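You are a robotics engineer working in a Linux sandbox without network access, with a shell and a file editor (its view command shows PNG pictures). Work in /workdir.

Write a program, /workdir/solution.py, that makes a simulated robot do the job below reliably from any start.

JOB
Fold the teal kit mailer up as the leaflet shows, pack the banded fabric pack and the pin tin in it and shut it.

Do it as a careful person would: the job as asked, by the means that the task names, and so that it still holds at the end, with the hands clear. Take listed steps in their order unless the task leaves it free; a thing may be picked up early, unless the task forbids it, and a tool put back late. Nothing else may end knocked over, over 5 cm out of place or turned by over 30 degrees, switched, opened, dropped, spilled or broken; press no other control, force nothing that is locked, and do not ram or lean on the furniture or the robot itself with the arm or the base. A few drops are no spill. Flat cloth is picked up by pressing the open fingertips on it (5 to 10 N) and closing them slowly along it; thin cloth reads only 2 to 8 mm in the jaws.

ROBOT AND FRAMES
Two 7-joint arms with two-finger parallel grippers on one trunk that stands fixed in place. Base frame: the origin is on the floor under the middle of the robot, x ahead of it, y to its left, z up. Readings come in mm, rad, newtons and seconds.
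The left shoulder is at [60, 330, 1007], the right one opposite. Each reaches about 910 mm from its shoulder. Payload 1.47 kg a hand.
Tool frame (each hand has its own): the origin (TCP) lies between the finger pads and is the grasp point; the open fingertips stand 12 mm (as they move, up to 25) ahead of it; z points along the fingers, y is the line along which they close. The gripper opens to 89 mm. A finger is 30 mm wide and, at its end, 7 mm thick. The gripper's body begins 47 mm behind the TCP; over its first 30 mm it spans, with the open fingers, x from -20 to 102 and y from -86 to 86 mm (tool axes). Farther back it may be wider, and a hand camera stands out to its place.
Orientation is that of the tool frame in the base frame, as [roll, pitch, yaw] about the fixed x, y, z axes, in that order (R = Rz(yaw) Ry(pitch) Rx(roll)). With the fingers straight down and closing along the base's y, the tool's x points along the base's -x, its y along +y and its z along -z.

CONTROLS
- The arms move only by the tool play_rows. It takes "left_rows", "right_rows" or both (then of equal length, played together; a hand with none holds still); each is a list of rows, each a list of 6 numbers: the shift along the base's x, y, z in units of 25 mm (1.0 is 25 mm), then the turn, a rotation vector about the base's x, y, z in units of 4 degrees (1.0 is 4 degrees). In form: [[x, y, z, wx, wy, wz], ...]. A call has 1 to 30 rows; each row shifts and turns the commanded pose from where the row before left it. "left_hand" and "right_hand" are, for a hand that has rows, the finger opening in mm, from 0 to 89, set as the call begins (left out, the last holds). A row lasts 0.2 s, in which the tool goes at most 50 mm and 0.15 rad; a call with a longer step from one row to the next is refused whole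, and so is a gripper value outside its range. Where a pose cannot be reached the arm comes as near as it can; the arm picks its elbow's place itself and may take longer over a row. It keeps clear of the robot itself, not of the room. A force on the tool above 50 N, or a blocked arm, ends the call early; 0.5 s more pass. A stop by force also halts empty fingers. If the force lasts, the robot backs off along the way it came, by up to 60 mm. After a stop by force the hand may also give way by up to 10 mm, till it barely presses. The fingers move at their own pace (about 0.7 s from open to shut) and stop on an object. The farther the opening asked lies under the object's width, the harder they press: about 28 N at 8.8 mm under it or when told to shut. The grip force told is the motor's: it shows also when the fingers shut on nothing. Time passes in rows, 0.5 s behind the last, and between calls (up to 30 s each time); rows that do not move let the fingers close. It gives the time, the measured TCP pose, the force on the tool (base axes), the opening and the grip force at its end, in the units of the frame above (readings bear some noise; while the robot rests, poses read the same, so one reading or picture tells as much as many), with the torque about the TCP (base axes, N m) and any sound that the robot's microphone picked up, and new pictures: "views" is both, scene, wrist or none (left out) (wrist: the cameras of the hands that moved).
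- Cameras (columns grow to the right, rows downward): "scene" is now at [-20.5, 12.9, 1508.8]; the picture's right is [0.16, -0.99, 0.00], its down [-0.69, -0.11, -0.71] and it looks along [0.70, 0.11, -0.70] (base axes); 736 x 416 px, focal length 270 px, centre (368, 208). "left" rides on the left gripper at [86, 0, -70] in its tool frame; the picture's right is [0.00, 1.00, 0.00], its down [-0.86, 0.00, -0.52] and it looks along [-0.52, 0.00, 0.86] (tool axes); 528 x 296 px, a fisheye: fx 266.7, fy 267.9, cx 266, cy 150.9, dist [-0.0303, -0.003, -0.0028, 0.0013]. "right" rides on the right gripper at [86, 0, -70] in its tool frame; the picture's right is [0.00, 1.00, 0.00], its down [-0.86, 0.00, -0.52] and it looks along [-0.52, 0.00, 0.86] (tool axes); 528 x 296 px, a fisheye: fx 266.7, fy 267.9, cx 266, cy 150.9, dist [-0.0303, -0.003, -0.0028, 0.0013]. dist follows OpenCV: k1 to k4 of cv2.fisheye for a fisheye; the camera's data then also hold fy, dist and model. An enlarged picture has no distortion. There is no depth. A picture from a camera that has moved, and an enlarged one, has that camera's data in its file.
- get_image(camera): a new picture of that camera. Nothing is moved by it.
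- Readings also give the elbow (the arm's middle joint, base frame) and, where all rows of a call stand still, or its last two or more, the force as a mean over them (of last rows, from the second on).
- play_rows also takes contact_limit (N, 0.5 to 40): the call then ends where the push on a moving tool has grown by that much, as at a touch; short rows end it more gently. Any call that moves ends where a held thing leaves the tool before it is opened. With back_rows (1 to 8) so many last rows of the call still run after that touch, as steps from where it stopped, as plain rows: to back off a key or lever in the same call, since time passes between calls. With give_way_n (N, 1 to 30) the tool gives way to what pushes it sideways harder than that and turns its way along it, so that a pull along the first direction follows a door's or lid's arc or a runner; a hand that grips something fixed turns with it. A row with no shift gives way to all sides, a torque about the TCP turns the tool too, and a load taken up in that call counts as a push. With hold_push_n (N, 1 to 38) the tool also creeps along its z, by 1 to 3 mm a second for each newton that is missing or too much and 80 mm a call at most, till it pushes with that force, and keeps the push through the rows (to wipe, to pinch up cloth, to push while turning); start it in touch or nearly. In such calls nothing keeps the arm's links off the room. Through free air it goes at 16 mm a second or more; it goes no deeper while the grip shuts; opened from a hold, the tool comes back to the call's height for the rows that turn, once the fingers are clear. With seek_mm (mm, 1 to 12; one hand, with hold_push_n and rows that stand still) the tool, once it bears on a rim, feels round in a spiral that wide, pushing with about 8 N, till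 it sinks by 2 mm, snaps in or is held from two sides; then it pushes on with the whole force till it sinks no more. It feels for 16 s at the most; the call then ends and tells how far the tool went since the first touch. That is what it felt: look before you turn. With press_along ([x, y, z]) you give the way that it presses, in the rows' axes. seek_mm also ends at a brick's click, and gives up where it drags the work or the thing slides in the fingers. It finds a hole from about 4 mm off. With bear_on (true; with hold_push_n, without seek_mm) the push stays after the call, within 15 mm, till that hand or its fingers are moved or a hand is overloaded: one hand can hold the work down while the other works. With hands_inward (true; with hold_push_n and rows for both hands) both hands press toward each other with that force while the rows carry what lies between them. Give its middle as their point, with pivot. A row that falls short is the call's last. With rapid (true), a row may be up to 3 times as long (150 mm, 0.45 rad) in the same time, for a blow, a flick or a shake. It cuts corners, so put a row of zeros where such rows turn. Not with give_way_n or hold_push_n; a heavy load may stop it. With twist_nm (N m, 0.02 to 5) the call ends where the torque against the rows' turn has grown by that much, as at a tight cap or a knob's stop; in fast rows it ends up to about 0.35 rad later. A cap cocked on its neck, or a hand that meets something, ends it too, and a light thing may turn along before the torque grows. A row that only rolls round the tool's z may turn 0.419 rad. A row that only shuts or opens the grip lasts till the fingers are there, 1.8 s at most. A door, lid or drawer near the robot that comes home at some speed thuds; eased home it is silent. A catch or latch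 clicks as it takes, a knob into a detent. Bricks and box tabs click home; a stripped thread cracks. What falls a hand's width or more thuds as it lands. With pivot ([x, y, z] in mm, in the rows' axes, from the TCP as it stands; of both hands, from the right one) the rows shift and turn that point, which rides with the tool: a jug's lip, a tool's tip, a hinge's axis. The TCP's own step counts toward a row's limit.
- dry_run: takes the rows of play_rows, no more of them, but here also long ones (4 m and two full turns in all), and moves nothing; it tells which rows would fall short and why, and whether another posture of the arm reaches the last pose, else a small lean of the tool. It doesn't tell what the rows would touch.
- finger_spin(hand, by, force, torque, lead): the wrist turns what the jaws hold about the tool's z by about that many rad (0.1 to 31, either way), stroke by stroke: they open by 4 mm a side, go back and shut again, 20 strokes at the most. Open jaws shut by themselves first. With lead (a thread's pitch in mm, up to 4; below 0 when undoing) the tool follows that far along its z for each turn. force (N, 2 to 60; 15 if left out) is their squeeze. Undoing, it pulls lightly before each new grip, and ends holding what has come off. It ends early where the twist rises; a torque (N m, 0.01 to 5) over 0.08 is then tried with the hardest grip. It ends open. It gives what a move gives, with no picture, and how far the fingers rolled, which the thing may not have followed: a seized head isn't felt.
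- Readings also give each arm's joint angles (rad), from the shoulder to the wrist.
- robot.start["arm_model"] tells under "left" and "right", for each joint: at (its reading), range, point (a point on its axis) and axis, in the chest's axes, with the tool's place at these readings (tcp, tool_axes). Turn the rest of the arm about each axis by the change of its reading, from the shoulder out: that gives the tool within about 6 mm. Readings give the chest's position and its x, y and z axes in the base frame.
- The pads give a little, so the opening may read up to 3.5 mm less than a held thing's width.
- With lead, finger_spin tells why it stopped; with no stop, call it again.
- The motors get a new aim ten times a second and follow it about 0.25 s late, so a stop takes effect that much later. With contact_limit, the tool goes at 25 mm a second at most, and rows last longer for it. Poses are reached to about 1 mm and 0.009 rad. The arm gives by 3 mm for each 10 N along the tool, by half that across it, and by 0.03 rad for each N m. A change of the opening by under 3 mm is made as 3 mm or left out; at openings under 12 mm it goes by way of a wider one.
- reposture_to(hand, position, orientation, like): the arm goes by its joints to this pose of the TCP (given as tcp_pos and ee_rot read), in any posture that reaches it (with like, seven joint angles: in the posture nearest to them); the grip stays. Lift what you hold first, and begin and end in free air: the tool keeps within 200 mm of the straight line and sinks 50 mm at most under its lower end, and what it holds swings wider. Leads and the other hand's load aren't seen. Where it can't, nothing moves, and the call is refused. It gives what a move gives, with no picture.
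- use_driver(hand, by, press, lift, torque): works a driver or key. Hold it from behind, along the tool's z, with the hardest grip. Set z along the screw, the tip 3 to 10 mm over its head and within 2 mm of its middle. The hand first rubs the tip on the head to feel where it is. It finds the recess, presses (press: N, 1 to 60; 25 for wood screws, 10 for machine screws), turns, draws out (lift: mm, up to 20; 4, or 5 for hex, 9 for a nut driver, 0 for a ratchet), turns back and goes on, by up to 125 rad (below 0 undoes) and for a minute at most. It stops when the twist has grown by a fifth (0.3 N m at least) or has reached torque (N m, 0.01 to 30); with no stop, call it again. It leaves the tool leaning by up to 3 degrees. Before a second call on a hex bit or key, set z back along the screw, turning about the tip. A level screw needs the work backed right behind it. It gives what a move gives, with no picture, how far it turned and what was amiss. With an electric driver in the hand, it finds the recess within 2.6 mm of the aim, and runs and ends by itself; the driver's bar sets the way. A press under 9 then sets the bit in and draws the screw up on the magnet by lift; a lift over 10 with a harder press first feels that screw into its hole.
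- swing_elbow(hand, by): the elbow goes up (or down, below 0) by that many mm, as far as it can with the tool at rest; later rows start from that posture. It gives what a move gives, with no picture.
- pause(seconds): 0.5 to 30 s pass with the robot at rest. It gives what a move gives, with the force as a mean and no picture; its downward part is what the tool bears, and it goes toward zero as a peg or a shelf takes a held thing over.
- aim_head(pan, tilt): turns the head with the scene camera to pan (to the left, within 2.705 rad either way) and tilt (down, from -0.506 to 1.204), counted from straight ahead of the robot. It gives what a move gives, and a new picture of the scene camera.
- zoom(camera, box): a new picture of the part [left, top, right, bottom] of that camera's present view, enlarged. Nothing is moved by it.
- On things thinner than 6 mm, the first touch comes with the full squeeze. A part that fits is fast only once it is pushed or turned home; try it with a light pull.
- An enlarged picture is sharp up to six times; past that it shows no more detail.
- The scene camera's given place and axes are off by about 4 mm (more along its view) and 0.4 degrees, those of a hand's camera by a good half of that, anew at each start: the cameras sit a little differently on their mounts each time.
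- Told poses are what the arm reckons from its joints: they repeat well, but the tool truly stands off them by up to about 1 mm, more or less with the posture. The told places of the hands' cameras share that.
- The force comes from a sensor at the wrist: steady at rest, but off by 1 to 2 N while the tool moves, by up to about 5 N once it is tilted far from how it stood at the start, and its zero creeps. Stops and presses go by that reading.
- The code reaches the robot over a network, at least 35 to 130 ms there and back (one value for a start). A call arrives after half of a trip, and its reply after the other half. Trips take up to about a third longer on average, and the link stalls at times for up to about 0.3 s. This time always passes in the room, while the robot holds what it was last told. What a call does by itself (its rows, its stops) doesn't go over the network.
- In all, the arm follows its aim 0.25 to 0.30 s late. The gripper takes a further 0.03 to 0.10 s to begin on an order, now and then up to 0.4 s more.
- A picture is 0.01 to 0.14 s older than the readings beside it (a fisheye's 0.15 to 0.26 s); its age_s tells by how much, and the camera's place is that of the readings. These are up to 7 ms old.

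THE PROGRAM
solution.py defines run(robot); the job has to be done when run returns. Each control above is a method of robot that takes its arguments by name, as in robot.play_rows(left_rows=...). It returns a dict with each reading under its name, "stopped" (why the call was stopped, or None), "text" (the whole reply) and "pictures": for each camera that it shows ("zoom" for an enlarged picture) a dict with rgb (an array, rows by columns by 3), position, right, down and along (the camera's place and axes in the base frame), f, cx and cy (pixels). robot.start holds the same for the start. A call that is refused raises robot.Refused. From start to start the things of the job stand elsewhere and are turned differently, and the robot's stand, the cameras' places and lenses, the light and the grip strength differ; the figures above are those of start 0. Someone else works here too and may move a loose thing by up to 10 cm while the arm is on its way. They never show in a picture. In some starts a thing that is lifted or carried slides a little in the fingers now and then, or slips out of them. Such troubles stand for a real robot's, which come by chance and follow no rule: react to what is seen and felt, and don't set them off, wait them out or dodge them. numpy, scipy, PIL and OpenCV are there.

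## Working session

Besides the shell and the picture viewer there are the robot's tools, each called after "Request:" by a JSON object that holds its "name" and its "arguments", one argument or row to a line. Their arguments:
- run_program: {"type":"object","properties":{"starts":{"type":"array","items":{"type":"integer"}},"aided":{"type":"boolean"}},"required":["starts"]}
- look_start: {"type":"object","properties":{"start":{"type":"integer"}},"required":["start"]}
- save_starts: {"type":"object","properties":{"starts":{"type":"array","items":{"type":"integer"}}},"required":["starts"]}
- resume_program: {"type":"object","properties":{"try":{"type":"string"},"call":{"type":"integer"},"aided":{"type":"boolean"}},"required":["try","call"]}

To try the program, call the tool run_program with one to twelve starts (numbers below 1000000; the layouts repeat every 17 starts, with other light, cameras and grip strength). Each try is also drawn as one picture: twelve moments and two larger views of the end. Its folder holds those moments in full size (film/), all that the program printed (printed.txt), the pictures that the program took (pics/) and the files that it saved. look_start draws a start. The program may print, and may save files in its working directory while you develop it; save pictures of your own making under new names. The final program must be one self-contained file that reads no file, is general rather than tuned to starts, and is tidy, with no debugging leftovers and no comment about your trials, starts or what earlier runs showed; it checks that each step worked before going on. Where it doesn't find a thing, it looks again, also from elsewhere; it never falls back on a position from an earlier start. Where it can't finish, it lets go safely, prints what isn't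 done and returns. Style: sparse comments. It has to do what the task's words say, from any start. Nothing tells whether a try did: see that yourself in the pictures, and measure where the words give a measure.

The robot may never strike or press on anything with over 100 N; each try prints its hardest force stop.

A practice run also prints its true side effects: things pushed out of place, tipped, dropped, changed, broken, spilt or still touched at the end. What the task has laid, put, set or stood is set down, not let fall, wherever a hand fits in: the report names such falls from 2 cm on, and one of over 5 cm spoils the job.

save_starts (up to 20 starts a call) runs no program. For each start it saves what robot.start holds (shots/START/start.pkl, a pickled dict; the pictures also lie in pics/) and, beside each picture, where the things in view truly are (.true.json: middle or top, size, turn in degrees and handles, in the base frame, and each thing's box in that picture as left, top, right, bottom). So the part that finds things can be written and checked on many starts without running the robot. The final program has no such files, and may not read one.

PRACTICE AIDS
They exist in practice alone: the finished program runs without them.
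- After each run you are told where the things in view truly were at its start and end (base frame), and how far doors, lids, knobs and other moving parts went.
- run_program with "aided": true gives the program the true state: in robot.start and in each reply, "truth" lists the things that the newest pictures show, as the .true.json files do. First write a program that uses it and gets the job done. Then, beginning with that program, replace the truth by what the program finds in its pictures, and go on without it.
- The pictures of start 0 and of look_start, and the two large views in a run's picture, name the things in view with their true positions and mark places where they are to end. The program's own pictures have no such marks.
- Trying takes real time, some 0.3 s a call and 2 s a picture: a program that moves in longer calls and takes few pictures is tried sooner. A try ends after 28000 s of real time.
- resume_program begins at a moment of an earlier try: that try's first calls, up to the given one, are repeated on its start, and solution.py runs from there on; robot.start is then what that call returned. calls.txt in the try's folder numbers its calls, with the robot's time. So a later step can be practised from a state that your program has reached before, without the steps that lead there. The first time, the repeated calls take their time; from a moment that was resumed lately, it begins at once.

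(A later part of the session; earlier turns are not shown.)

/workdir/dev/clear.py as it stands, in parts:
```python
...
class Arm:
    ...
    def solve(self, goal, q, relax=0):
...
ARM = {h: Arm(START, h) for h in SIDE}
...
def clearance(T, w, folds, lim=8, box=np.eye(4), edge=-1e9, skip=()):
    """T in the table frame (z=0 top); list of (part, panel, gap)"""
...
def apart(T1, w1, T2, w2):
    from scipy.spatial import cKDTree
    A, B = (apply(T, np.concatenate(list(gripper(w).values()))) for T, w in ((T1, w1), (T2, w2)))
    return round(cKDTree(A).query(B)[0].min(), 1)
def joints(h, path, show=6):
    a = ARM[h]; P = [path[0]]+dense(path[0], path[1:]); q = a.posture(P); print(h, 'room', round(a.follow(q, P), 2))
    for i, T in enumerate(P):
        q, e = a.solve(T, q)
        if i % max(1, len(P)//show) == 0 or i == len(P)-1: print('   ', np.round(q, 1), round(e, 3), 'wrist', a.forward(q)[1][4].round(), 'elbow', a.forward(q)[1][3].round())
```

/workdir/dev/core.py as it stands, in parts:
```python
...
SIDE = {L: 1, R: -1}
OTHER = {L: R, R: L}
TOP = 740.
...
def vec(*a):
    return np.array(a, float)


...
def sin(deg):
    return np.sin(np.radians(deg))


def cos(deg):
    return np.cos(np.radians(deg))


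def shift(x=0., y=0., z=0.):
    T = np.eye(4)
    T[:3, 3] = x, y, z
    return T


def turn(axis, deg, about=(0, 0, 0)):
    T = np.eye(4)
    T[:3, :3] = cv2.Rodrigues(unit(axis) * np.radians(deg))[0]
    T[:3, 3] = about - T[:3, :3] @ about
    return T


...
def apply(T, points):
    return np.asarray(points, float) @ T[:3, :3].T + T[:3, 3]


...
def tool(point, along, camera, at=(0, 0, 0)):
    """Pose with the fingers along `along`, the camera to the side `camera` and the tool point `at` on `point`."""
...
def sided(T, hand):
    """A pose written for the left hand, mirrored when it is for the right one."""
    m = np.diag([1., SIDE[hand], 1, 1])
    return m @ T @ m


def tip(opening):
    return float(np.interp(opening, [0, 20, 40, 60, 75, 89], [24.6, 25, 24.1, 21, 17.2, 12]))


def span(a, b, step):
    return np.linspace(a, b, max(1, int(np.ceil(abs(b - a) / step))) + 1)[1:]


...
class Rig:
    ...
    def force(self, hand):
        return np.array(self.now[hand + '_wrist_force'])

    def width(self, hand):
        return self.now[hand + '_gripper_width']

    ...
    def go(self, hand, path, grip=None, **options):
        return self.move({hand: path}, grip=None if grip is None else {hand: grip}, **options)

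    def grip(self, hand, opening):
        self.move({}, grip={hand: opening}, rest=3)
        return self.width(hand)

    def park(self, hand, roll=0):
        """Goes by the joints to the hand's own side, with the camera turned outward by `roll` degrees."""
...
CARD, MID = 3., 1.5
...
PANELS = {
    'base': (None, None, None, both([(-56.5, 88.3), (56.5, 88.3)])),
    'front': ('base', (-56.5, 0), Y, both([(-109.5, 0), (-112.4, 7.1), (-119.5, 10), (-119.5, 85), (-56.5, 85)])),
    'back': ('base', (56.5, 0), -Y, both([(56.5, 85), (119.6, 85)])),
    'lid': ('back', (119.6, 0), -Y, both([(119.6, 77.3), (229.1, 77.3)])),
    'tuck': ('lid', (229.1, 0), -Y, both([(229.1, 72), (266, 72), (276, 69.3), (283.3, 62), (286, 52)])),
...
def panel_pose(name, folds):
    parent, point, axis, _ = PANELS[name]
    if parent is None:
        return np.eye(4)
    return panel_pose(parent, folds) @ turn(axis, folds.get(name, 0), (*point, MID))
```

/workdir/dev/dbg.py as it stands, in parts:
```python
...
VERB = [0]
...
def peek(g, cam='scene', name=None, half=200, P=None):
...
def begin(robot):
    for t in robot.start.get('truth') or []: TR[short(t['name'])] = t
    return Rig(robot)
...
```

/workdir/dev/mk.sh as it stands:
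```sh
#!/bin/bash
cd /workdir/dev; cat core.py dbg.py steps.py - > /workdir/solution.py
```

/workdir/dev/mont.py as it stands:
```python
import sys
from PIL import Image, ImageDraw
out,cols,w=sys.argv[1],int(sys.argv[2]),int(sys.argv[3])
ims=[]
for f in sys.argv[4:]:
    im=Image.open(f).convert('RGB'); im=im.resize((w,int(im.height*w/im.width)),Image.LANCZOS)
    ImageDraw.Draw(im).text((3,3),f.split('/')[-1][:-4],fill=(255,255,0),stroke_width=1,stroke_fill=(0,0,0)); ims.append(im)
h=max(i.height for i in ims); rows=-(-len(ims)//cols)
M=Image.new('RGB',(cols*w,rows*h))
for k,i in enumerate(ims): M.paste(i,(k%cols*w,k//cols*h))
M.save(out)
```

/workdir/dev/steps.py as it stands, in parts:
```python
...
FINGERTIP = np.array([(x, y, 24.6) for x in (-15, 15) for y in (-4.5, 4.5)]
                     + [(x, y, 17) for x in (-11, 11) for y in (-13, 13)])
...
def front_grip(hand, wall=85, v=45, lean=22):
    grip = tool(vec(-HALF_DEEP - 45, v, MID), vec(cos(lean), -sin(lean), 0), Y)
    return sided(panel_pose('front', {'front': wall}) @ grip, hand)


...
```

Request:
{"name": "resume_program", "arguments": {
  "try": "runs/022_start4",
  "call": 84,
  "aided": true
}}

```text
start 4: the program ran to its end; ended at 531 s after 91 calls; force stops 0; side effects: kit box front is still touched; picture: runs/026_start4/film.png
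truly, at the start (base frame, mm): teal kit mailer middle [630.0, -135.0, 741.0], turned 17.0 degrees; banded fabric pack middle [552.0, 222.0, 749.0], turned -69.0 degrees; teal kit mailer inside top [628.0, -132.0, 743.0], turned 17.0 degrees; pin tin middle [632.0, -372.0, 749.0], turned -121.0 degrees; teal kit mailer left lid wing middle [483.0, 3.0, 741.0], turned to 0.0 degrees (shut 90.0, open 0.0); teal kit mailer tuck flap middle [555.0, 111.0, 741.0], turned to -0.0 degrees (shut 90.0, open 0.0); teal kit mailer lid middle [579.0, 32.0, 741.0], turned to -0.0 degrees (shut 90.0, open 0.0); teal kit mailer left inner wall middle [448.0, -190.0, 741.0], turned to 0.0 degrees (shut 90.0, open 0.0); teal kit mailer left wall top middle [481.0, -180.0, 741.0], turned to 0.0 degrees (shut 90.0, open 0.0); teal kit mailer left outer wall middle [515.0, -170.0, 741.0], turned to -0.0 degrees (shut 90.0, open 0.0); teal kit mailer left back ear middle [499.0, -84.0, 741.0], turned to 0.0 degrees (shut 90.0, open 0.0); teal kit mailer left front ear middle [549.0, -250.0, 741.0], turned to -0.0 degrees (shut 90.0, open 0.0); teal kit mailer back wall middle [604.0, -51.0, 741.0], turned to -0.0 degrees (shut 90.0, open 0.0); teal kit mailer right lid wing middle [675.0, 61.0, 741.0], turned to 0.0 degrees (shut 90.0, open 0.0); teal kit mailer right back ear middle [710.0, -21.0, 741.0], turned to 0.0 degrees (shut 90.0, open 0.0); teal kit mailer front wall middle [655.0, -219.0, 741.0], turned to 0.0 degrees (shut 90.0, open 0.0)
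truly, at the end (base frame, mm): teal kit mailer middle [472.0, 0.0, 742.0], turned -90.0 degrees; teal kit mailer inside top [476.0, 0.0, 743.0], turned -90.0 degrees; pin tin middle [632.0, -372.0, 749.0], turned -121.0 degrees; teal kit mailer front wall middle [412.0, 0.0, 773.0], turned to 84.9 degrees (shut 90.0, open 0.0); teal kit mailer left front ear middle [437.0, 89.0, 774.0], turned to 82.0 degrees (shut 90.0, open 0.0); teal kit mailer left outer wall middle [472.0, 120.0, 742.0], turned to 0.1 degrees (shut 90.0, open 0.0); teal kit mailer left back ear middle [516.0, 90.0, 778.0], turned to 79.0 degrees (shut 90.0, open 0.0); teal kit mailer left wall top middle [472.0, 155.0, 742.0], turned to -0.0 degrees (shut 90.0, open 0.0); teal kit mailer right front ear middle [437.0, -88.0, 774.0], turned to 82.0 degrees (shut 90.0, open 0.0); teal kit mailer back wall middle [539.0, 0.0, 771.0], turned to 69.4 degrees (shut 90.0, open 0.0); teal kit mailer left inner wall middle [472.0, 189.0, 742.0], turned to -0.0 degrees (shut 90.0, open 0.0); teal kit mailer right back ear middle [516.0, -89.0, 778.0], turned to 79.8 degrees (shut 90.0, open 0.0); teal kit mailer lid middle [569.0, 0.0, 852.0], turned to 0.4 degrees (shut 90.0, open 0.0); teal kit mailer left lid wing middle [569.0, 100.0, 852.0], turned to 1.3 degrees (shut 90.0, open 0.0); teal kit mailer right outer wall middle [472.0, -120.0, 742.0], turned to 0.1 degrees (shut 90.0, open 0.0); teal kit mailer right wall top middle [471.0, -155.0, 742.0], turned to -0.4 degrees (shut 90.0, open 0.0)
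truly, parts that move: teal kit mailer left lid wing turns from 90 (shut) to 0 (open) degrees: 0 at the start, -0.1 to 2.3 on the way, 1.3 at the end; teal kit mailer tuck flap turns from 90 (shut) to 0 (open) degrees: -0 at the start, -0 to 0.2 on the way, 0.1 at the end; teal kit mailer lid turns from 90 (shut) to 0 (open) degrees: -0 at the start, -0 to 10.4 on the way, 0.4 at the end; teal kit mailer left inner wall turns from 90 (shut) to 0 (open) degrees: 0 at the start, 0 to 0 on the way, -0 at the end; teal kit mailer left wall top turns from 90 (shut) to 0 (open) degrees: 0 at the start, 0 to 0 on the way, -0 at the end; teal kit mailer left outer wall turns from 90 (shut) to 0 (open) degrees: -0 at the start, -0 to 0.1 on the way, 0.1 at the end; teal kit mailer left back ear turns from 90 (shut) to 0 (open) degrees: 0 at the start, -2.9 to 149.4 on the way, 79 at the end; teal kit mailer left front ear turns from 90 (shut) to 0 (open) degrees: -0 at the start, -0.6 to 155.2 on the way, 82 at the end
     box [445.0, 1.0, 742.0] -88.0 tilt 0 fro=82
     box [471.0, 0.0, 742.0] -90.0 tilt 0 fro=83
    rolled box [471.0, -11.0, 810.0] -90.0 tilt 21 fro=76 rinn=3 rout=2 rtop=4
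    wingL box [471.0, -11.0, 810.0] -90.0 tilt 21 fro=76 rinn=3 rout=2 rtop=4
wing 2.8 [-0.3 -0.2  0.6]
    lowered box [469.0, 1.0, 759.0] -90.0 tilt 18 bac=2 fro=100
    pressed box [472.0, 0.0, 741.0] -90.0 tilt 0 bac=28 fro=82 lwin=2 lid=8
     box [472.0, 0.0, 741.0] -90.0 tilt 0 bac=37 fro=82 lwin=2 lid=2
     box [469.0, -1.0, 742.0] -89.0 tilt 0 bac=36 lwin=2 lid=2
    over box [468.0, -1.0, 742.0] -89.0 tilt 0 lbear=-2 lwin=2 lid=10 rbear=-2
[ 1.  -0.4  1.6]
     box [467.0, -1.0, 742.0] -89.0 tilt 0 lbear=-3 lwin=2 lid=10 rbear=-3
    backdone box [467.0, -1.0, 742.0] -89.0 tilt 0 
CALL 41
     box [467.0, -1.0, 742.0] -89.0 tilt 0 
    leftback box [473.0, -1.0, 742.0] -91.0 tilt 0 bac=69 fro=85 lbear=149
[-0.4  0.4  0.5]
     box [473.0, -1.0, 742.0] -90.0 tilt 0 bac=69 fro=85 lbear=79
    leftfront box [472.0, -1.0, 742.0] -90.0 tilt 0 bac=69 fro=85 lbear=79 lfear=155
[0.5 0.5 0.8]
     box [472.0, -1.0, 742.0] -90.0 tilt 0 bac=69 fro=85 lbear=79 lfear=82
CALL 64
     box [472.0, -1.0, 741.0] -90.0 tilt 0 lbear=79 lfear=82
    rightback box [472.0, 1.0, 742.0] -90.0 tilt 0 bac=68 fro=85 lbear=79 lfear=82 rbear=151
[-0.3 -1.   0.9]
     box [472.0, 0.0, 742.0] -90.0 tilt 0 bac=68 fro=85 lbear=79 lfear=82 rbear=80
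    rightfront box [471.0, 0.0, 742.0] -90.0 tilt 0 bac=69 fro=85 lbear=79 lfear=82 rbear=80 rfear=155
[ 0.8 -1.   0.5]
     box [471.0, 0.0, 742.0] -90.0 tilt 0 bac=69 fro=85 lbear=79 lfear=82 rbear=80 rfear=82
CALL 90
    ears box [472.0, 0.0, 742.0] -90.0 tilt 0 bac=69 fro=85 lbear=79 lfear=82 rbear=80 rfear=82
```

```bash
cd /workdir/dev; cat clear.py; cat vis.py
```

```text
from core import *
import pickle
np.set_printoptions(precision=1, suppress=True, linewidth=200)
class Arm:
    def __init__(self, start, hand):
        m, chest = start['arm_model'][hand], np.array(start['chest position'])
        self.at, self.range = np.array(m['at']), np.array(m['range'])
        self.points, self.axes = np.array(m['point']) + chest, np.array(m['axis'])
        self.tool = shift(*(m['tcp'] + chest))
        self.tool[:3, :3] = np.array(m['tool_axes']).T
        self.easy = vec(.3 * SIDE[hand], .4, -.6 * SIDE[hand], 1.9, 0, 1., 0)

    def forward(self, q):
        T, points, axes = np.eye(4), [], []
        for p, a, d in zip(self.points, self.axes, q - self.at):
            points.append(apply(T, p))
            axes.append(T[:3, :3] @ a)
            T = T @ turn(a, np.degrees(d), p)
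        return T @ self.tool, np.array(points), np.array(axes)

    def solve(self, goal, q, relax=0):
        for i in range(relax + 25):
            T, points, axes = self.forward(q)
            e = np.r_[(goal - T)[:3, 3] / 300, rotvec(goal[:3, :3] @ T[:3, :3].T)]
            if i >= relax and np.linalg.norm(e) < 5e-4:
                break
            J = np.vstack([np.cross(axes, T[:3, 3] - points).T / 300, axes.T])
            K = J.T @ inv(J @ J.T + 1e-4 * np.eye(6))
            d = K @ e
            if i < relax:
                d += .3 * (np.eye(7) - K @ J) @ ((self.easy - q) * vec(1, 1, 1, 0, 1, .3, .1))
            q = np.clip(q + d * min(1, .3 / np.abs(d).max()), self.range[:, 0] + .03, self.range[:, 1] - .03)
        return q, np.linalg.norm(e)

    def follow(self, q, path):
        """Least room to a joint's end along the path; below 0 where it is out of reach."""
        room = 1.
        for goal in path:
            q, e = self.solve(goal, q)
            room = min(room, (q - self.range[:, 0]).min(), (self.range[:, 1] - q).min(), 1 - 200 * e)
        return room

    def posture(self, path):
        found = []
        for roll in (0, 2, -2):
            q, e = self.solve(path[0], np.r_[self.easy[:6], roll], 30)
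            cost = np.linalg.norm((q - self.easy) * vec(1, 1, 1, 0, 1, .3, .2))
            found.append((cost - 10 * min(.5, self.follow(q, path)), q))
        return min(found, key=lambda f: f[0])[1]


def dense(start, path, step=60, angle=.2):
    out = []
    for goal in path:
        n, d, w = between(start, goal, step, angle)
        for _ in range(n):
            start = start.copy()
            start[:3, :3] = cv2.Rodrigues(w)[0] @ start[:3, :3]
            start[:3, 3] += d
            out.append(start)
    return out


START = pickle.load(open('/workdir/shots/0/start.pkl', 'rb'))
ARM = {h: Arm(START, h) for h in SIDE}
def boxpts(x, y, z, d=5):
    g = [np.linspace(a, b, max(2, int(abs(b-a)/d)+1)) for a, b in (x, y, z)]
    P = np.stack(np.meshgrid(*g, indexing='ij'), -1)
    m = np.ones(P.shape[:3], bool); m[1:-1, 1:-1, 1:-1] = False
    return P[m]
def gripper(w):
    t = tip(w); dz = t-24.6; o = {}
    def two(P): return np.r_[P, P*[1, -1, 1]]
    o['pad'] = two(np.r_[boxpts((-15, 15), (w/2, w/2+4.5), (t-8, t), 2.5), boxpts((-15, 15), (w/2, w/2+6.5), (t-40, t-4), 3)])
    o['finger'] = two(np.r_[boxpts((-10, 10), (w/2+6, w/2+13), (-28+dz, 17+dz), 3), boxpts((-15, 15), (w/2+3, w/2+15), (-28+dz, -16+dz), 3)])
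    e = np.interp(w, [0, 45, 89], [52, 72, 86])
    o['link'] = two(np.concatenate([boxpts((-15, 15), (w/2+15+(e-w/2-15)*k-4, w/2+15+(e-w/2-15)*k), (-50*k+(1-k)*(-30+dz), -38*k+(1-k)*(-18+dz))) for k in np.linspace(0, 1, 9)]))
    o['body'] = np.r_[boxpts((-22, 22), (-52, 52), (-80, -47)), boxpts((-37, 37), (-52, 52), (-160, -80), 7)]
    o['sidebox'] = boxpts((-57, -32), (-25, 25), (-122, -80))
    o['camera'] = np.r_[boxpts((75, 110), (-13, 13), (-102, -65)), boxpts((37, 80), (-13, 13), (-125, -100))]
    a = np.radians(np.arange(0, 360, 10))
    o['wrist'] = np.concatenate([np.c_[55*np.cos(a), 55*np.sin(a), 0*a+z] for z in range(-160, -301, -10)])
    return o
def polydist(P, poly):
    poly = np.array(poly, float); a = poly; b = np.roll(poly, -1, 0); d = b-a
    t = np.clip(((P[:, None]-a)*d).sum(2)/np.maximum((d*d).sum(1), 1e-9), 0, 1)
    dist = np.linalg.norm(P[:, None]-a-t[..., None]*d, axis=2).min(1)
    cr = ((a[:, 1] > P[:, None, 1]) != (b[:, 1] > P[:, None, 1])) & (P[:, None, 0] < a[:, 0]+(P[:, None, 1]-a[:, 1])*d[:, 0]/np.where(d[:, 1] == 0, 1e-9, d[:, 1]))
    return np.where(cr.sum(1) % 2 == 1, 0, dist)
def clearance(T, w, folds, lim=8, box=np.eye(4), edge=-1e9, skip=()):
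    """T in the table frame (z=0 top); list of (part, panel, gap)"""
    out = []
    for part, P in gripper(w).items():
        Q = apply(T, P)
        m = Q[:, 0] > edge
        if m.any() and Q[m, 2].min() < lim: out.append((part, 'table', round(Q[m, 2].min(), 1)))
        for n, (_, _, _, poly) in PANELS.items():
            if n in skip: continue
            q = apply(inv(box@panel_pose(n, folds)), Q); near = np.abs(q[:, 2]-MID) < lim+MID
            if not near.any(): continue
            q = q[near]; d = (np.hypot(polydist(q[:, :2], poly), q[:, 2]-MID)-MID).min()
            if d < lim: out.append((part, n, round(d, 1)))
    return ' '.join(f'{a}/{b}:{c}' for a, b, c in out)
def apart(T1, w1, T2, w2):
    from scipy.spatial import cKDTree
    A, B = (apply(T, np.concatenate(list(gripper(w).values()))) for T, w in ((T1, w1), (T2, w2)))
    return round(cKDTree(A).query(B)[0].min(), 1)
def joints(h, path, show=6):
    a = ARM[h]; P = [path[0]]+dense(path[0], path[1:]); q = a.posture(P); print(h, 'room', round(a.follow(q, P), 2))
    for i, T in enumerate(P):
        q, e = a.solve(T, q)
        if i % max(1, len(P)//show) == 0 or i == len(P)-1: print('   ', np.round(q, 1), round(e, 3), 'wrist', a.forward(q)[1][4].round(), 'elbow', a.forward(q)[1][3].round())
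from lib import *
def load(f):
    p=json.load(open(f+'.json')); p['rgb']=np.array(Image.open(f+'.png').convert('RGB')); return p
def rect(pic,o,ex,ey,xr,yr,sc):
    xs=np.arange(xr[0],xr[1],1/sc); ys=np.arange(yr[0],yr[1],1/sc)
    X,Y=np.meshgrid(xs,ys); P=o+X[...,None]*ex+Y[...,None]*ey
    q=Bot.proj(None,pic,P.reshape(-1,3)).reshape(*X.shape,2).astype(np.float32)
    return cv2.remap(pic['rgb'],q[...,0]-.5,q[...,1]-.5,cv2.INTER_LINEAR)
def grid(im,xr,yr,sc,st=20):
    o=im.copy()
    for x in range(int(np.ceil(xr[0]/st))*st,xr[1],st):
        cv2.line(o,(int((x-xr[0])*sc),0),(int((x-xr[0])*sc),im.shape[0]),(255,0,0),1)
    for y in range(int(np.ceil(yr[0]/st))*st,yr[1],st):
        cv2.line(o,(0,int((y-yr[0])*sc)),(im.shape[1],int((y-yr[0])*sc)),(255,0,0),1)
    im=cv2.addWeighted(im,.7,o,.3,0)
    for x in range(int(np.ceil(xr[0]/st))*st,xr[1],st): cv2.putText(im,str(x),(int((x-xr[0])*sc)+1,12),0,.4,(0,0,255),1)
    for y in range(int(np.ceil(yr[0]/st))*st,yr[1],st): cv2.putText(im,str(y),(1,int((y-yr[0])*sc)-2),0,.4,(0,0,255),1)
    return im
```

```bash
cd /workdir; ls runs/026_start4/pics | tail -8; grep -c . runs/026_start4/printed.txt; cd dev; python3 mont.py /tmp/m.png 2 736 ../runs/026_start4/{over,backdone,leftback,ears}.png; sed -n '105,128p' ../runs/026_start4/calls.txt | cut -c1-150
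```

```text
199_zoom.json
199_zoom.png
203_zoom.json
203_zoom.png
206_zoom.json
206_zoom.png
209_zoom.json
209_zoom.png
31
105 378.5 s play_rows
106 380.5 s play_rows
107 382.2 s play_rows
108 382.3 s zoom
109 387.3 s play_rows
110 387.4 s zoom
111 389.4 s play_rows
112 390.6 s play_rows
113 392.9 s play_rows
114 393.0 s zoom
115 398.4 s play_rows
116 398.5 s zoom
117 429.2 s pause
118 429.3 s zoom
119 432.5 s play_rows
120 434.0 s play_rows
121 435.4 s play_rows
122 437.7 s reposture_to
123 439.1 s play_rows
124 441.4 s reposture_to
125 441.5 s zoom
126 441.9 s zoom
127 444.0 s reposture_to
128 446.4 s play_rows
```

View /tmp/m.png

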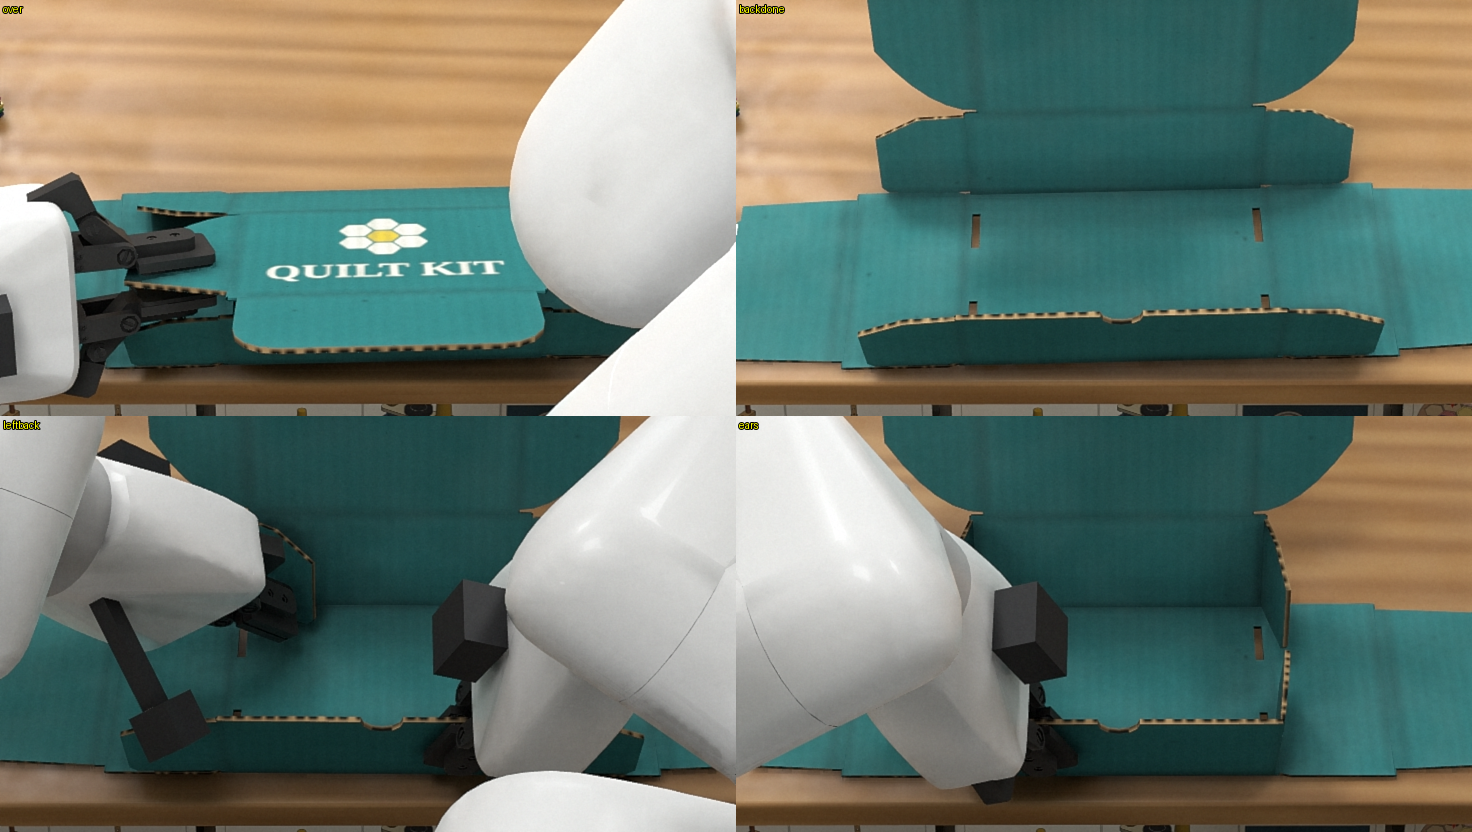

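```bash
cd /workdir; cat runs/026_start4/pics/209_zoom.json | head -c 900; ls runs/026_start4/pics | tr '\n' ' '; cat > dev/ov.py <<'EOF'
from core import *
import json,sys
from PIL import Image
def load(f):
    p=json.load(open(f+'.json')); p['rgb']=np.array(Image.open(f+'.png').convert('RGB')); return p
def project(pic, P):
    d = np.atleast_2d(P) - np.array(pic['position'])
    c = d @ np.array([pic['right'], pic['down'], pic['along']]).T
    if pic.get('model') == 'fisheye':
        r = np.hypot(c[:,0], c[:,1]); t = np.arctan2(r, c[:,2]); k = pic['dist']
        td = t*(1+k[0]*t**2+k[1]*t**4+k[2]*t**6+k[3]*t**8)
        return np.c_[pic['cx']+pic['f']*td*c[:,0]/r, pic['cy']+pic['fy']*td*c[:,1]/r]
    return np.c_[pic['cx']+pic['f']*c[:,0]/c[:,2], pic['cy']+pic.get('fy',pic['f'])*c[:,1]/c[:,2]]
def overlay(pic,box,folds,col=(255,0,0),im=None,names=None):
    im=pic['rgb'].copy() if im is None else im
    for n,(_,_,_,o) in PANELS.items():
        if names and n not in names: continue
        P=apply(box@panel_pose(n,folds),[(u,v,MID) for u,v in o])
        cv2.polylines(im,[np.round((project(pic,P)-.5)*16).astype(np.int32)],True,col,1,cv2.LINE_AA,4)
    return im
EOF
```

```text
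{"position": [-24.3, -0.4, 1501.1], "right": [-0.005, -1.0, 0.0], "down": [-0.7667, 0.0038, -0.642], "along": [0.642, -0.0032, -0.7667], "f": 1570.1, "cx": 376.2, "cy": 82.6, "age_s": 0.037}114_scene.json 114_scene.png 121_zoom.json 121_zoom.png 123_zoom.json 123_zoom.png 127_left.json 127_left.png 131_zoom.json 131_zoom.png 137_zoom.json 137_zoom.png 140_zoom.json 140_zoom.png 144_zoom.json 144_zoom.png 146_zoom.json 146_zoom.png 149_zoom.json 149_zoom.png 156_zoom.json 156_zoom.png 157_zoom.json 157_zoom.png 168_zoom.json 168_zoom.png 171_zoom.json 171_zoom.png 175_zoom.json 175_zoom.png 179_zoom.json 179_zoom.png 185_zoom.json 185_zoom.png 196_zoom.json 196_zoom.png 199_zoom.json 199_zoom.png 203_zoom.json 203_zoom.png 206_zoom.json 206_zoom.png 209_zoom.json 209_zoom.png 
```

```bash
cd /workdir/dev; cat > /tmp/a.py <<'EOF'
from ov import *
out=[]
for f,box,angs in (('157',shift(467,-1,740)@turn(Z,1),(69,76,82)),('209',shift(472,0,740),(69,76,82))):
    p=load('../runs/026_start4/pics/'+f+'_zoom'); im=overlay(p,box,{},(255,255,255),names=['base','left outer','right outer'])
    for a,c in zip(angs,((255,0,0),(255,255,0),(255,0,255))):
        overlay(p,box,{'back':a},c,im,['back','left wing','right wing'])
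    out.append(im)
Image.fromarray(np.hstack(out)).save('/tmp/m.png')
EOF
PYTHONPATH=$PYTHONPATH:. python3 /tmp/a.py
```

```text
(no output)
```

View /tmp/m.png

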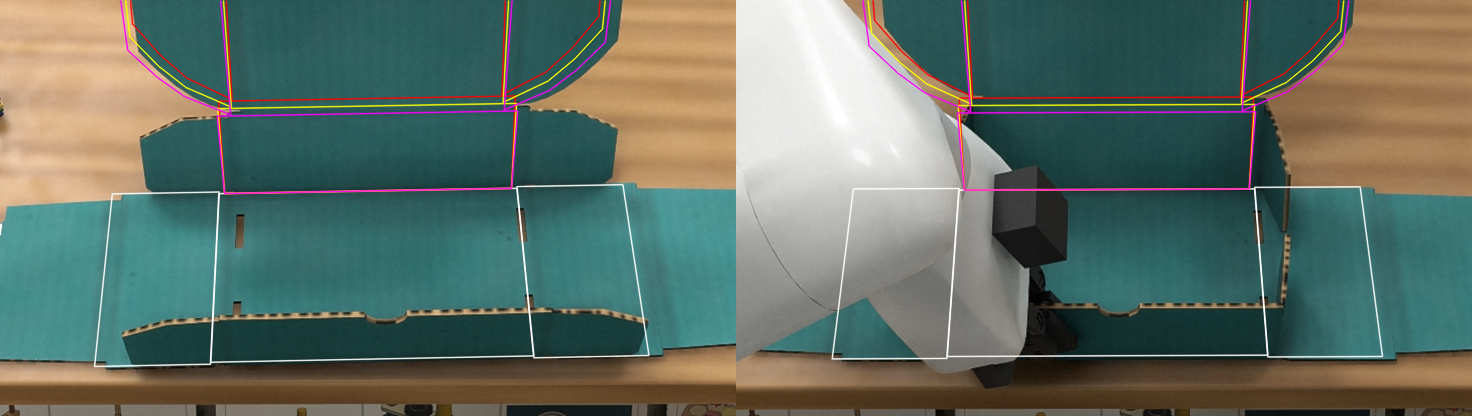

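```bash
cd /workdir/dev; cat >> NOTES.tmp <<'EOF'
EOF
rm NOTES.tmp
cat >> steps.py <<'EOF'


def roll_push(hand, fold, opening):
    """Pose whose inward finger bears on the inner wall when the side's three creases add up to `fold`."""
    rolled = max(0, fold - 90) / 2
    wall = panel_pose('left inner', {'left outer': min(fold, 90), 'left top': rolled, 'left inner': rolled})
    point = apply(wall, (-8, 158.2 + np.interp(fold, [90, 180], [38, 32]), 0))
    out, back = np.interp(fold, [90, 180, 210, 240, 270], [50, 35, 20, 8, 0]), np.interp(fold, [0, 90], [10, 35])
    T = tool(point, vec(sin(back), -sin(out) * cos(back), -cos(out) * cos(back)), X)
    corners = np.array([(x, opening / 2 + y, tip(opening)) for x in (-15, 15) for y in (0, 4.5)])
    way = T[:3, :3].T @ (wall[:3, 2] if fold > 45 else vec(0, -1, 0))
    return sided(T @ shift(*-corners[np.argmax(corners @ way - .01 * corners[:, 0])]), hand)
EOF
cat > /tmp/a.py <<'EOF'
from clear import *
exec(open('steps.py').read())
home=shift(472,0,TOP)
F0={'front':89,'back':80,'left front ear':90,'left back ear':90,'right front ear':82,'right back ear':80}
path=[]
for f,w in [(-10,0),(0,0),(20,0),(45,0),(60,0),(90,0),(90,52),(120,52),(150,52),(180,52),(195,47),(210,41),(225,35),(240,28),(255,20),(270,11)]:
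    T=roll_push(L,f,w); r=max(0,f-90)/2; path.append(home@T)
    F={**F0,'left outer':min(max(f,0),90),'left top':r,'left inner':r}
    print(f,w,T[:3,3],apply(T,(-15,-w/2,tip(w))),clearance(T,w,F,5),'| holder',apart(T,w,front_grip(R,89),3))
joints(L,path)
EOF
PYTHONPATH=$PYTHONPATH:. python3 /tmp/a.py
```

```text
-10 0 [  2.5 217.7  -4.9] [ -8.  197.2 -22.2] pad/table:-25.6 pad/left inner:-1.5 finger/table:-26.8 finger/left inner:-1.5 link/table:-22.4 body/table:-17.5 | holder 225.0
0 0 [  2.5 219.6  13.8] [ -8.  199.1  -3.4] pad/table:-6.9 pad/left inner:-1.5 finger/table:-8.0 finger/left inner:-1.5 link/table:-3.7 body/table:1.3 | holder 224.2
20 0 [ -0.1 214.3  51.4] [ -8.  193.1  33.5] pad/left inner:-1.5 finger/left inner:1.4 | holder 216.5
45 0 [ -3.6 190.4  91.6] [ -8.  168.6  73.3] pad/left inner:-1.5 finger/left inner:-0.7 | holder 198.1
60 0 [ -5.6 168.4 109.2] [ -8.  146.4  90.7] pad/left inner:-0.7 finger/left inner:-1.5 | holder 173.1
90 0 [ -9.8 114.7 124.4] [ -8.   92.7 106. ] pad/left inner:0.0 finger/left inner:1.5 | holder 118.1
90 52 [ -8.5 130.  103.3] [ -8.  126.1  66.1] pad/left inner:0.0 finger/left inner:1.5 | holder 118.1
120 52 [ -8.5 110.4 100.5] [ -8.  109.8  63.1] pad/left inner:0.0 | holder 99.6
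150 52 [-8.5 93.4 92.6] [-8.  96.  55.4] pad/left inner:-0.0 | holder 74.7
180 52 [-8.5 88.2 78. ] [-8.  94.1 41.1] pad/left outer:4.3 pad/left inner:0.0 | holder 62.5
195 47 [-8.9 85.1 75.4] [-8.  93.3 40.2] pad/left outer:3.5 pad/left inner:-0.0 | holder 54.9
210 41 [-9.4 82.9 72.8] [-8.  92.5 39.3] pad/left outer:2.7 pad/left inner:0.0 | holder 52.2
225 35 [-9.7 82.2 69.1] [-8.  92.3 37.2] pad/left outer:2.5 pad/left inner:-0.0 | holder 51.5
240 28 [-9.8 82.3 66. ] [-8.  92.2 35.5] pad/left outer:2.4 pad/left inner:0.0 | holder 51.5
255 20 [-10.1  83.8  63.3] [-8.  91.8 33.6] pad/left outer:2.0 pad/left top:4.1 pad/left inner:-0.0 | holder 55.4
270 11 [-9.9 85.5 61.5] [-8.  91.  32.6] pad/left front ear:3.5 pad/left back ear:3.5 pad/left outer:1.2 pad/left top:0.0 pad/left inner:-0.0 finger/left outer:4.3 finger/left top:3.2 finger/left inner:3.2 | holder 55.6
left room 0.03
    [ 0.2  0.5 -0.3  2.4  1.5  1.  -1.3] 0.0 wrist [413. 354. 946.] elbow [ 237.  305. 1245.]
    [ 0.3  0.2 -0.3  2.5  1.6  0.9 -1.3] 0.0 wrist [384. 345. 996.] elbow [ 179.  314. 1279.]
    [ 0.4 -0.  -0.2  2.6  1.9  0.7 -1.3] 0.0 wrist [ 339.  284. 1042.] elbow [ 105.  324. 1301.]
    [ 0.5  0.  -0.1  2.7  2.4  0.6 -1.6] 0.0 wrist [ 325.  238. 1033.] elbow [ 110.  313. 1300.]
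    [ 0.6  0.1 -0.1  2.5  2.6  0.4 -1.8] 0.0 wrist [ 338.  174. 1043.] elbow [ 124.  293. 1295.]
    [ 0.7  0.2 -0.1  2.4  3.   0.2 -2.2] 0.0 wrist [ 361.  139. 1046.] elbow [ 142.  272. 1287.]
    [ 1.4  0.4 -0.8  2.3  3.  -0.  -2.2] 0.0 wrist [ 357.   77. 1045.] elbow [ 115.  199. 1269.]
    [ 1.6  0.5 -0.9  2.2  3.  -0.2 -2.2] 0.0 wrist [ 355.   36. 1033.] elbow [ 102.  157. 1246.]
    [ 1.6  0.6 -0.9  2.1  3.  -0.2 -2.2] 0.0 wrist [ 355.   22. 1028.] elbow [  99.  143. 1235.]
```

```bash
cd /workdir/dev; python3 - <<'EOF'
s=open('steps.py').read()
s=s[:s.index('def roll_push')]+'''def roll_push(hand, fold, opening):
    """Pose whose inward finger bears on the inner wall when the side's three creases add up to `fold`."""
    rolled = max(0, fold - 90) / 2
    wall = panel_pose('left inner', {'left outer': min(fold, 90), 'left top': rolled, 'left inner': rolled})
    point = apply(wall, (0, 158.2 + np.interp(fold, [90, 180], [40, 32]), 0))
    lean = np.interp(fold, [20, 90, 180, 225], [50, 25, 18, 0])
    twist = np.interp(fold, [20, 90, 180, 215], [50, 18, 10, 0])
    T = shift(*point) @ turn(X, -lean) @ tool(0 * Z, -Z, vec(-cos(twist), -sin(twist), 0), (0, -opening / 2, tip(opening)))
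    finger = apply(T, FINGERTIP.clip((-99, -99, 0), (99, 0, 99)) + (0, -opening / 2, tip(opening) - tip(0)))
    return sided(shift(*-wall[:3, 2] * ((finger - point) @ wall[:3, 2]).max()) @ T, hand)
'''
open('steps.py','w').write(s)
EOF
cat > /tmp/a.py <<'EOF'
from clear import *
exec(open('steps.py').read())
home=shift(472,0,TOP)
F0={'front':89,'back':86,'left front ear':90,'left back ear':90,'right front ear':82,'right back ear':80}
path=[]
for f,w in [(-10,0),(0,0),(20,0),(45,0),(60,0),(90,0),(90,46),(120,46),(150,46),(180,46),(195,43),(210,39),(225,34),(240,28),(255,20),(270,11)]:
    T=roll_push(L,f,w); r=max(0,f-90)/2; path.append(home@T)
    F={**F0,'left outer':min(max(f,0),90),'left top':r,'left inner':r}
    print(f,w,T[:3,3],apply(T,(0,w/2,tip(w))),clearance(T,w,F,5),'| holder',apart(T,w,front_grip(R,89),3))
a=ARM[L]; q=vec(.3,-.4,-.4,2.4,-.2,1.1,-2.3); print(a.range.T)
q,e=a.solve(path[0],q,10)
for T in path:
    q,e=a.solve(T,q); print(q,round(e,3))
EOF
PYTHONPATH=$PYTHONPATH:. python3 /tmp/a.py
```

```text
-10 0 [  0.  212.2 -19.6] [  0.  193.4 -35.4] pad/table:-46.4 pad/left inner:-0.7 finger/table:-42.8 finger/left inner:-1.4 link/table:-29.6 link/left inner:-0.7 body/table:-27.9 sidebox/table:-13.9 | holder 217.6
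0 0 [  0.  217.   -1.9] [  0.  198.2 -17.7] pad/table:-28.8 pad/left inner:-1.5 finger/table:-25.1 finger/left inner:-1.5 link/table:-11.9 body/table:-10.2 sidebox/table:3.7 | holder 218.5
20 0 [  0.  217.2  36.2] [  0.  198.4  20.4] pad/left inner:-1.3 finger/left inner:-1.3 | holder 215.7
45 0 [  0.  195.6  84.3] [  0.  179.4  65.8] pad/left inner:1.6 finger/left inner:-0.4 | holder 201.2
60 0 [  0.  172.8 107.9] [  0.  158.4  87.9] pad/left inner:3.1 finger/left inner:0.5 | holder 179.0
90 0 [  0.  111.3 133.7] [  0.  100.9 111.4] pad/left inner:3.0 finger/left inner:0.3 | holder 117.0
90 46 [ -7.1 130.5 123.2] [-14.2 140.5  92.9] pad/left inner:3.0 finger/left inner:0.3 | holder 117.1
120 46 [ -6.1 102.9 119.6] [-12.2 114.5  89.7] pad/left inner:-0.0 finger/left inner:1.9 | holder 88.0
150 46 [ -5.   85.4 104.2] [-10.1  98.4  74.6] pad/left inner:0.0 | holder 63.9
180 46 [-4.  80.2 86.7] [-8.  94.6 57.7] pad/left outer:2.3 pad/left top:4.0 pad/left inner:0.0 | holder 52.0
195 43 [-2.1 77.3 81.2] [-4.3 93.3 53.7] pad/left outer:2.0 pad/left top:4.2 pad/left inner:-0.0 | holder 44.7
210 39 [-0.5 75.7 75.5] [-1.  92.6 49.4] pad/left outer:2.4 pad/left top:4.2 pad/left inner:0.0 | holder 40.6
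225 34 [ 0.  75.3 70. ] [ 0.  92.3 45.6] pad/left outer:2.5 pad/left top:2.5 pad/left inner:-0.0 | holder 42.2
240 28 [ 0.  78.4 64. ] [ 0.  92.4 39.4] pad/left outer:2.6 pad/left top:2.6 pad/left inner:0.0 | holder 48.6
255 20 [ 0.  81.8 60. ] [ 0.  91.8 35. ] pad/left outer:2.0 pad/left top:2.3 pad/left inner:-0.0 | holder 52.0
270 11 [ 0.  85.5 57.4] [ 0.  91.  32.6] pad/left front ear:3.5 pad/left back ear:3.5 pad/left outer:1.2 pad/left top:0.3 pad/left inner:-0.0 | holder 55.7
[[-3.1 -2.  -3.1 -0.1 -3.1 -1.7 -3.1]
 [ 3.1  2.1  3.1  3.2  3.1  3.1  3.1]]
[-0.9  0.8  0.8  2.3  0.6  0.5 -3. ] 0.052
[-1.   0.7  0.9  2.4  0.6  0.5 -3. ] 0.0
[-1.   0.6  1.   2.4  0.6  0.6 -3. ] 0.0
[-1.1  0.4  1.1  2.4  0.7  0.6 -3. ] 0.0
[-1.1  0.2  1.2  2.4  0.7  0.7 -3. ] 0.0
[-0.9  0.2  1.3  2.4  0.5  0.6 -2.8] 0.0
[-1.   0.1  1.3  2.4  0.5  0.6 -2.9] 0.0
[-0.8  0.2  1.2  2.4  0.3  0.6 -2.8] 0.0
[-0.7  0.3  1.1  2.3  0.2  0.5 -2.6] 0.0
[-0.5  0.3  1.   2.3  0.   0.5 -2.6] 0.0
[-0.4  0.3  0.9  2.3 -0.1  0.6 -2.5] 0.0
[-0.3  0.4  0.8  2.2 -0.3  0.6 -2.4] 0.0
[-0.2  0.4  0.7  2.2 -0.4  0.7 -2.3] 0.0
[-0.2  0.4  0.7  2.2 -0.4  0.7 -2.3] 0.0
[-0.2  0.4  0.7  2.2 -0.4  0.7 -2.3] 0.0
[-0.2  0.4  0.7  2.2 -0.4  0.7 -2.3] 0.0
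```

```bash
cd /workdir/dev; sed -i 's/twist = np.interp(fold, \[20, 90, 180, 215\], \[50, 18, 10, 0\])/twist = np.interp(fold, [25, 90, 180, 215], [80, 20, 10, 0])/' steps.py
cat >> steps.py <<'EOF'


def roll_side(g, hand, box):
    holder = OTHER[hand]
    hold = box @ front_grip(holder, 88)
    g.park(hand, -100)
    g.go(holder, shift(z=60) @ hold, step=15)
    start = box @ roll_push(hand, 17, 0)
    out = shift(*SIDE[hand] * 70 * box[:3, 1])
    g.go(hand, [shift(z=80) @ out @ start, out @ start], grip=0)
    g.go(hand, start, step=20)
    peek(g, name='under')
    g.go(holder, hold, step=12)
    peek(g)
    g.go(hand, [box @ roll_push(hand, a, 0) for a in span(17, 92, 7)], step=15)
    peek(g, name='raised'); print(g.force(hand))
    g.go(hand, box @ roll_push(hand, 92, 46), grip=46, step=10)
    g.go(hand, [box @ roll_push(hand, a, 46) for a in span(92, 180, 8)], step=10)
    peek(g, name='level'); print(g.force(hand))
    for fold, opening in ((200, 42), (220, 36), (238, 29), (254, 21), (266, 14)):
        g.go(hand, box @ roll_push(hand, fold, opening), grip=opening, step=4)
        peek(g, name=f'f{fold}'); print(g.force(hand), g.width(hand), g.force(holder))
EOF
./mk.sh <<'EOF'
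def run(robot):
    g=begin(robot); home=shift(396+76,0,TOP)
    peek(g)
    roll_side(g,R,home)
    peek(g,'right','wr')
    print('CALL',g.n)
    VERB[0]=2
    g.go(R,home@roll_push(R,270,10),grip=0,rest=4)
    peek(g,name='pinched'); peek(g,'right','wr2')
    g.grip(R,40)
    peek(g,name='opened')
    g.go(R,shift(z=100)@g.aim[R])
    peek(g,name='free')
EOF
```

```text
(no output)
```

Request:
{"name": "resume_program", "arguments": {
  "try": "runs/026_start4",
  "call": 174,
  "aided": true
}}

```text
start 4: the program ran to its end; ended at 564 s after 31 calls; force stops 0; side effects: kit box front is still touched; picture: runs/027_start4/film.png
truly, at the start (base frame, mm): teal kit mailer middle [630.0, -135.0, 741.0], turned 17.0 degrees; banded fabric pack middle [552.0, 222.0, 749.0], turned -69.0 degrees; teal kit mailer inside top [628.0, -132.0, 743.0], turned 17.0 degrees; pin tin middle [632.0, -372.0, 749.0], turned -121.0 degrees; teal kit mailer left lid wing middle [483.0, 3.0, 741.0], turned to 0.0 degrees (shut 90.0, open 0.0); teal kit mailer tuck flap middle [555.0, 111.0, 741.0], turned to -0.0 degrees (shut 90.0, open 0.0); teal kit mailer lid middle [579.0, 32.0, 741.0], turned to -0.0 degrees (shut 90.0, open 0.0); teal kit mailer left inner wall middle [448.0, -190.0, 741.0], turned to 0.0 degrees (shut 90.0, open 0.0); teal kit mailer left wall top middle [481.0, -180.0, 741.0], turned to 0.0 degrees (shut 90.0, open 0.0); teal kit mailer left outer wall middle [515.0, -170.0, 741.0], turned to -0.0 degrees (shut 90.0, open 0.0); teal kit mailer left back ear middle [499.0, -84.0, 741.0], turned to 0.0 degrees (shut 90.0, open 0.0); teal kit mailer left front ear middle [549.0, -250.0, 741.0], turned to -0.0 degrees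 (shut 90.0, open 0.0); teal kit mailer back wall middle [604.0, -51.0, 741.0], turned to -0.0 degrees (shut 90.0, open 0.0); teal kit mailer right lid wing middle [675.0, 61.0, 741.0], turned to 0.0 degrees (shut 90.0, open 0.0); teal kit mailer right back ear middle [710.0, -21.0, 741.0], turned to 0.0 degrees (shut 90.0, open 0.0); teal kit mailer front wall middle [655.0, -219.0, 741.0], turned to 0.0 degrees (shut 90.0, open 0.0)
truly, at the end (base frame, mm): teal kit mailer middle [472.0, 5.0, 742.0], turned -90.0 degrees; banded fabric pack middle [566.0, 283.0, 749.0], turned -45.0 degrees; teal kit mailer inside top [476.0, 5.0, 743.0], turned -90.0 degrees; pin tin middle [632.0, -372.0, 749.0], turned -121.0 degrees; teal kit mailer front wall middle [414.0, 4.0, 773.0], turned to 87.8 degrees (shut 90.0, open 0.0); teal kit mailer left front ear middle [439.0, 93.0, 773.0], turned to 82.0 degrees (shut 90.0, open 0.0); teal kit mailer left outer wall middle [472.0, 125.0, 742.0], turned to -0.2 degrees (shut 90.0, open 0.0); teal kit mailer right lid wing middle [572.0, -96.0, 852.0], turned to 0.8 degrees (shut 90.0, open 0.0); teal kit mailer left back ear middle [517.0, 94.0, 779.0], turned to 78.9 degrees (shut 90.0, open 0.0); teal kit mailer right back ear middle [517.0, -85.0, 779.0], turned to 79.9 degrees (shut 90.0, open 0.0); teal kit mailer right front ear middle [439.0, -84.0, 773.0], turned to 82.0 degrees (shut 90.0, open 0.0); teal kit mailer back wall middle [540.0, 4.0, 771.0], turned to 68.3 degrees (shut 90.0, open 0.0); teal kit mailer left wall top middle [472.0, 159.0, 742.0], turned to -0.0 degrees (shut 90.0, open 0.0); teal kit mailer lid middle [572.0, 4.0, 852.0], turned to -0.1 degrees (shut 90.0, open 0.0); teal kit mailer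 right outer wall middle [472.0, -115.0, 742.0], turned to 0.5 degrees (shut 90.0, open 0.0); teal kit mailer tuck flap middle [603.0, 4.0, 928.0], turned to 0.1 degrees (shut 90.0, open 0.0)
truly, parts that move: teal kit mailer left lid wing turns from 90 (shut) to 0 (open) degrees: 0 at the start, -0.1 to 2.3 on the way, 1.3 at the end; teal kit mailer tuck flap turns from 90 (shut) to 0 (open) degrees: -0 at the start, -0 to 0.2 on the way, 0.1 at the end; teal kit mailer lid turns from 90 (shut) to 0 (open) degrees: -0 at the start, -0.1 to 10.4 on the way, -0.1 at the end; teal kit mailer left inner wall turns from 90 (shut) to 0 (open) degrees: 0 at the start, 0 to 0 on the way, -0 at the end; teal kit mailer left wall top turns from 90 (shut) to 0 (open) degrees: 0 at the start, 0 to 0 on the way, -0 at the end; teal kit mailer left outer wall turns from 90 (shut) to 0 (open) degrees: -0 at the start, -0.2 to 0.1 on the way, -0.2 at the end; teal kit mailer left back ear turns from 90 (shut) to 0 (open) degrees: 0 at the start, -2.9 to 149.4 on the way, 78.9 at the end; teal kit mailer left front ear turns from 90 (shut) to 0 (open) degrees: -0 at the start, -0.6 to 155.2 on the way, 82 at the end
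     box [472.0, 0.0, 742.0] -90.0 tilt 0 bac=69 fro=85 lbear=79 lfear=82 rbear=80 rfear=82
    under box [471.0, 12.0, 784.0] -90.0 tilt 16 bac=68 fro=77 lbear=79 lfear=82 rbear=80 rfear=82 rinn=3 rout=3 rtop=2
     box [472.0, 5.0, 742.0] -90.0 tilt 0 bac=68 fro=88 lbear=79 lfear=82 rbear=80 rfear=82 rinn=2
    raised box [472.0, 5.0, 742.0] -90.0 tilt 0 bac=68 fro=88 lbear=79 lfear=82 rbear=80 rfear=82 rinn=2
[ 0.4 -0.9  0.5]
    level box [472.0, 5.0, 742.0] -90.0 tilt 0 bac=68 fro=88 lbear=79 lfear=82 rbear=80 rfear=82 rinn=2
[ 0.6 -0.9  0.8]
    f200 box [472.0, 5.0, 742.0] -90.0 tilt 0 bac=68 fro=88 lbear=79 lfear=82 rbear=80 rfear=82 rinn=2
[ 0.2 -0.7  0.3] 41.6 [ 0.  -0.2  2. ]
    f220 box [472.0, 5.0, 742.0] -90.0 tilt 0 bac=68 fro=88 lbear=79 lfear=82 rbear=80 rfear=82 rinn=2
[ 0.3 -0.7  0.8] 35.6 [-0.1 -0.1  2.4]
    f238 box [472.0, 5.0, 742.0] -90.0 tilt 0 bac=68 fro=88 lbear=79 lfear=82 rbear=80 rfear=82 rinn=2
[ 0.2 -0.7  0.8] 28.8 [-0.4  0.5  2.7]
    f254 box [472.0, 5.0, 742.0] -90.0 tilt 0 bac=68 fro=88 lbear=79 lfear=82 rbear=80 rfear=82 rinn=2
[ 0.4 -0.7  0.7] 20.8 [-0.3  0.1  2.4]
    f266 box [472.0, 5.0, 742.0] -90.0 tilt 0 bac=68 fro=88 lbear=79 lfear=82 rbear=79 rfear=82 rinn=2
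[ 0.2 -0.9  0.5] 13.6 [-0.4  0.1  2.4]
    wr box [472.0, 5.0, 742.0] -90.0 tilt 0 bac=68 fro=88 lbear=79 lfear=82 rbear=79 rfear=82 rinn=2
CALL 24
#25 t561 r p[471.6 -84.4 796.4] F[0.1 1.7 0.6] w3.6 [ 2.4 -1.3 -1.6  2.1 -1.3  1.4 -1.8]
    pinched box [472.0, 4.0, 742.0] -90.0 tilt 0 bac=68 fro=88 lbear=79 lfear=82 rbear=87 rfear=87 rinn=2
    wr2 box [472.0, 4.0, 742.0] -90.0 tilt 0 bac=68 fro=88 lbear=79 lfear=82 rbear=87 rfear=87 rinn=2
#28 t563 r p[471.5 -84.9 796.3] F[ 0.3 -0.8  0.7] w40.0 [ 2.4 -1.3 -1.6  2.1 -1.3  1.4 -1.8]
    opened box [472.0, 5.0, 742.0] -90.0 tilt 0 bac=68 fro=88 lbear=79 lfear=82 rbear=80 rfear=82 rinn=2
#30 t564 r p[471.9 -85.2 896.7] F[ 0.1 -0.7  0.4] w40.0 [ 2.4 -1.2 -1.4  2.  -1.2  1.5 -1.8]
    free box [472.0, 5.0, 742.0] -90.0 tilt 0 bac=68 fro=88 lbear=79 lfear=82 rbear=80 rfear=82
```

```bash
cd /workdir/dev; python3 mont.py /tmp/m.png 2 736 ../runs/027_start4/{under,raised,wr,free}.png
```

```text
(no output)
```

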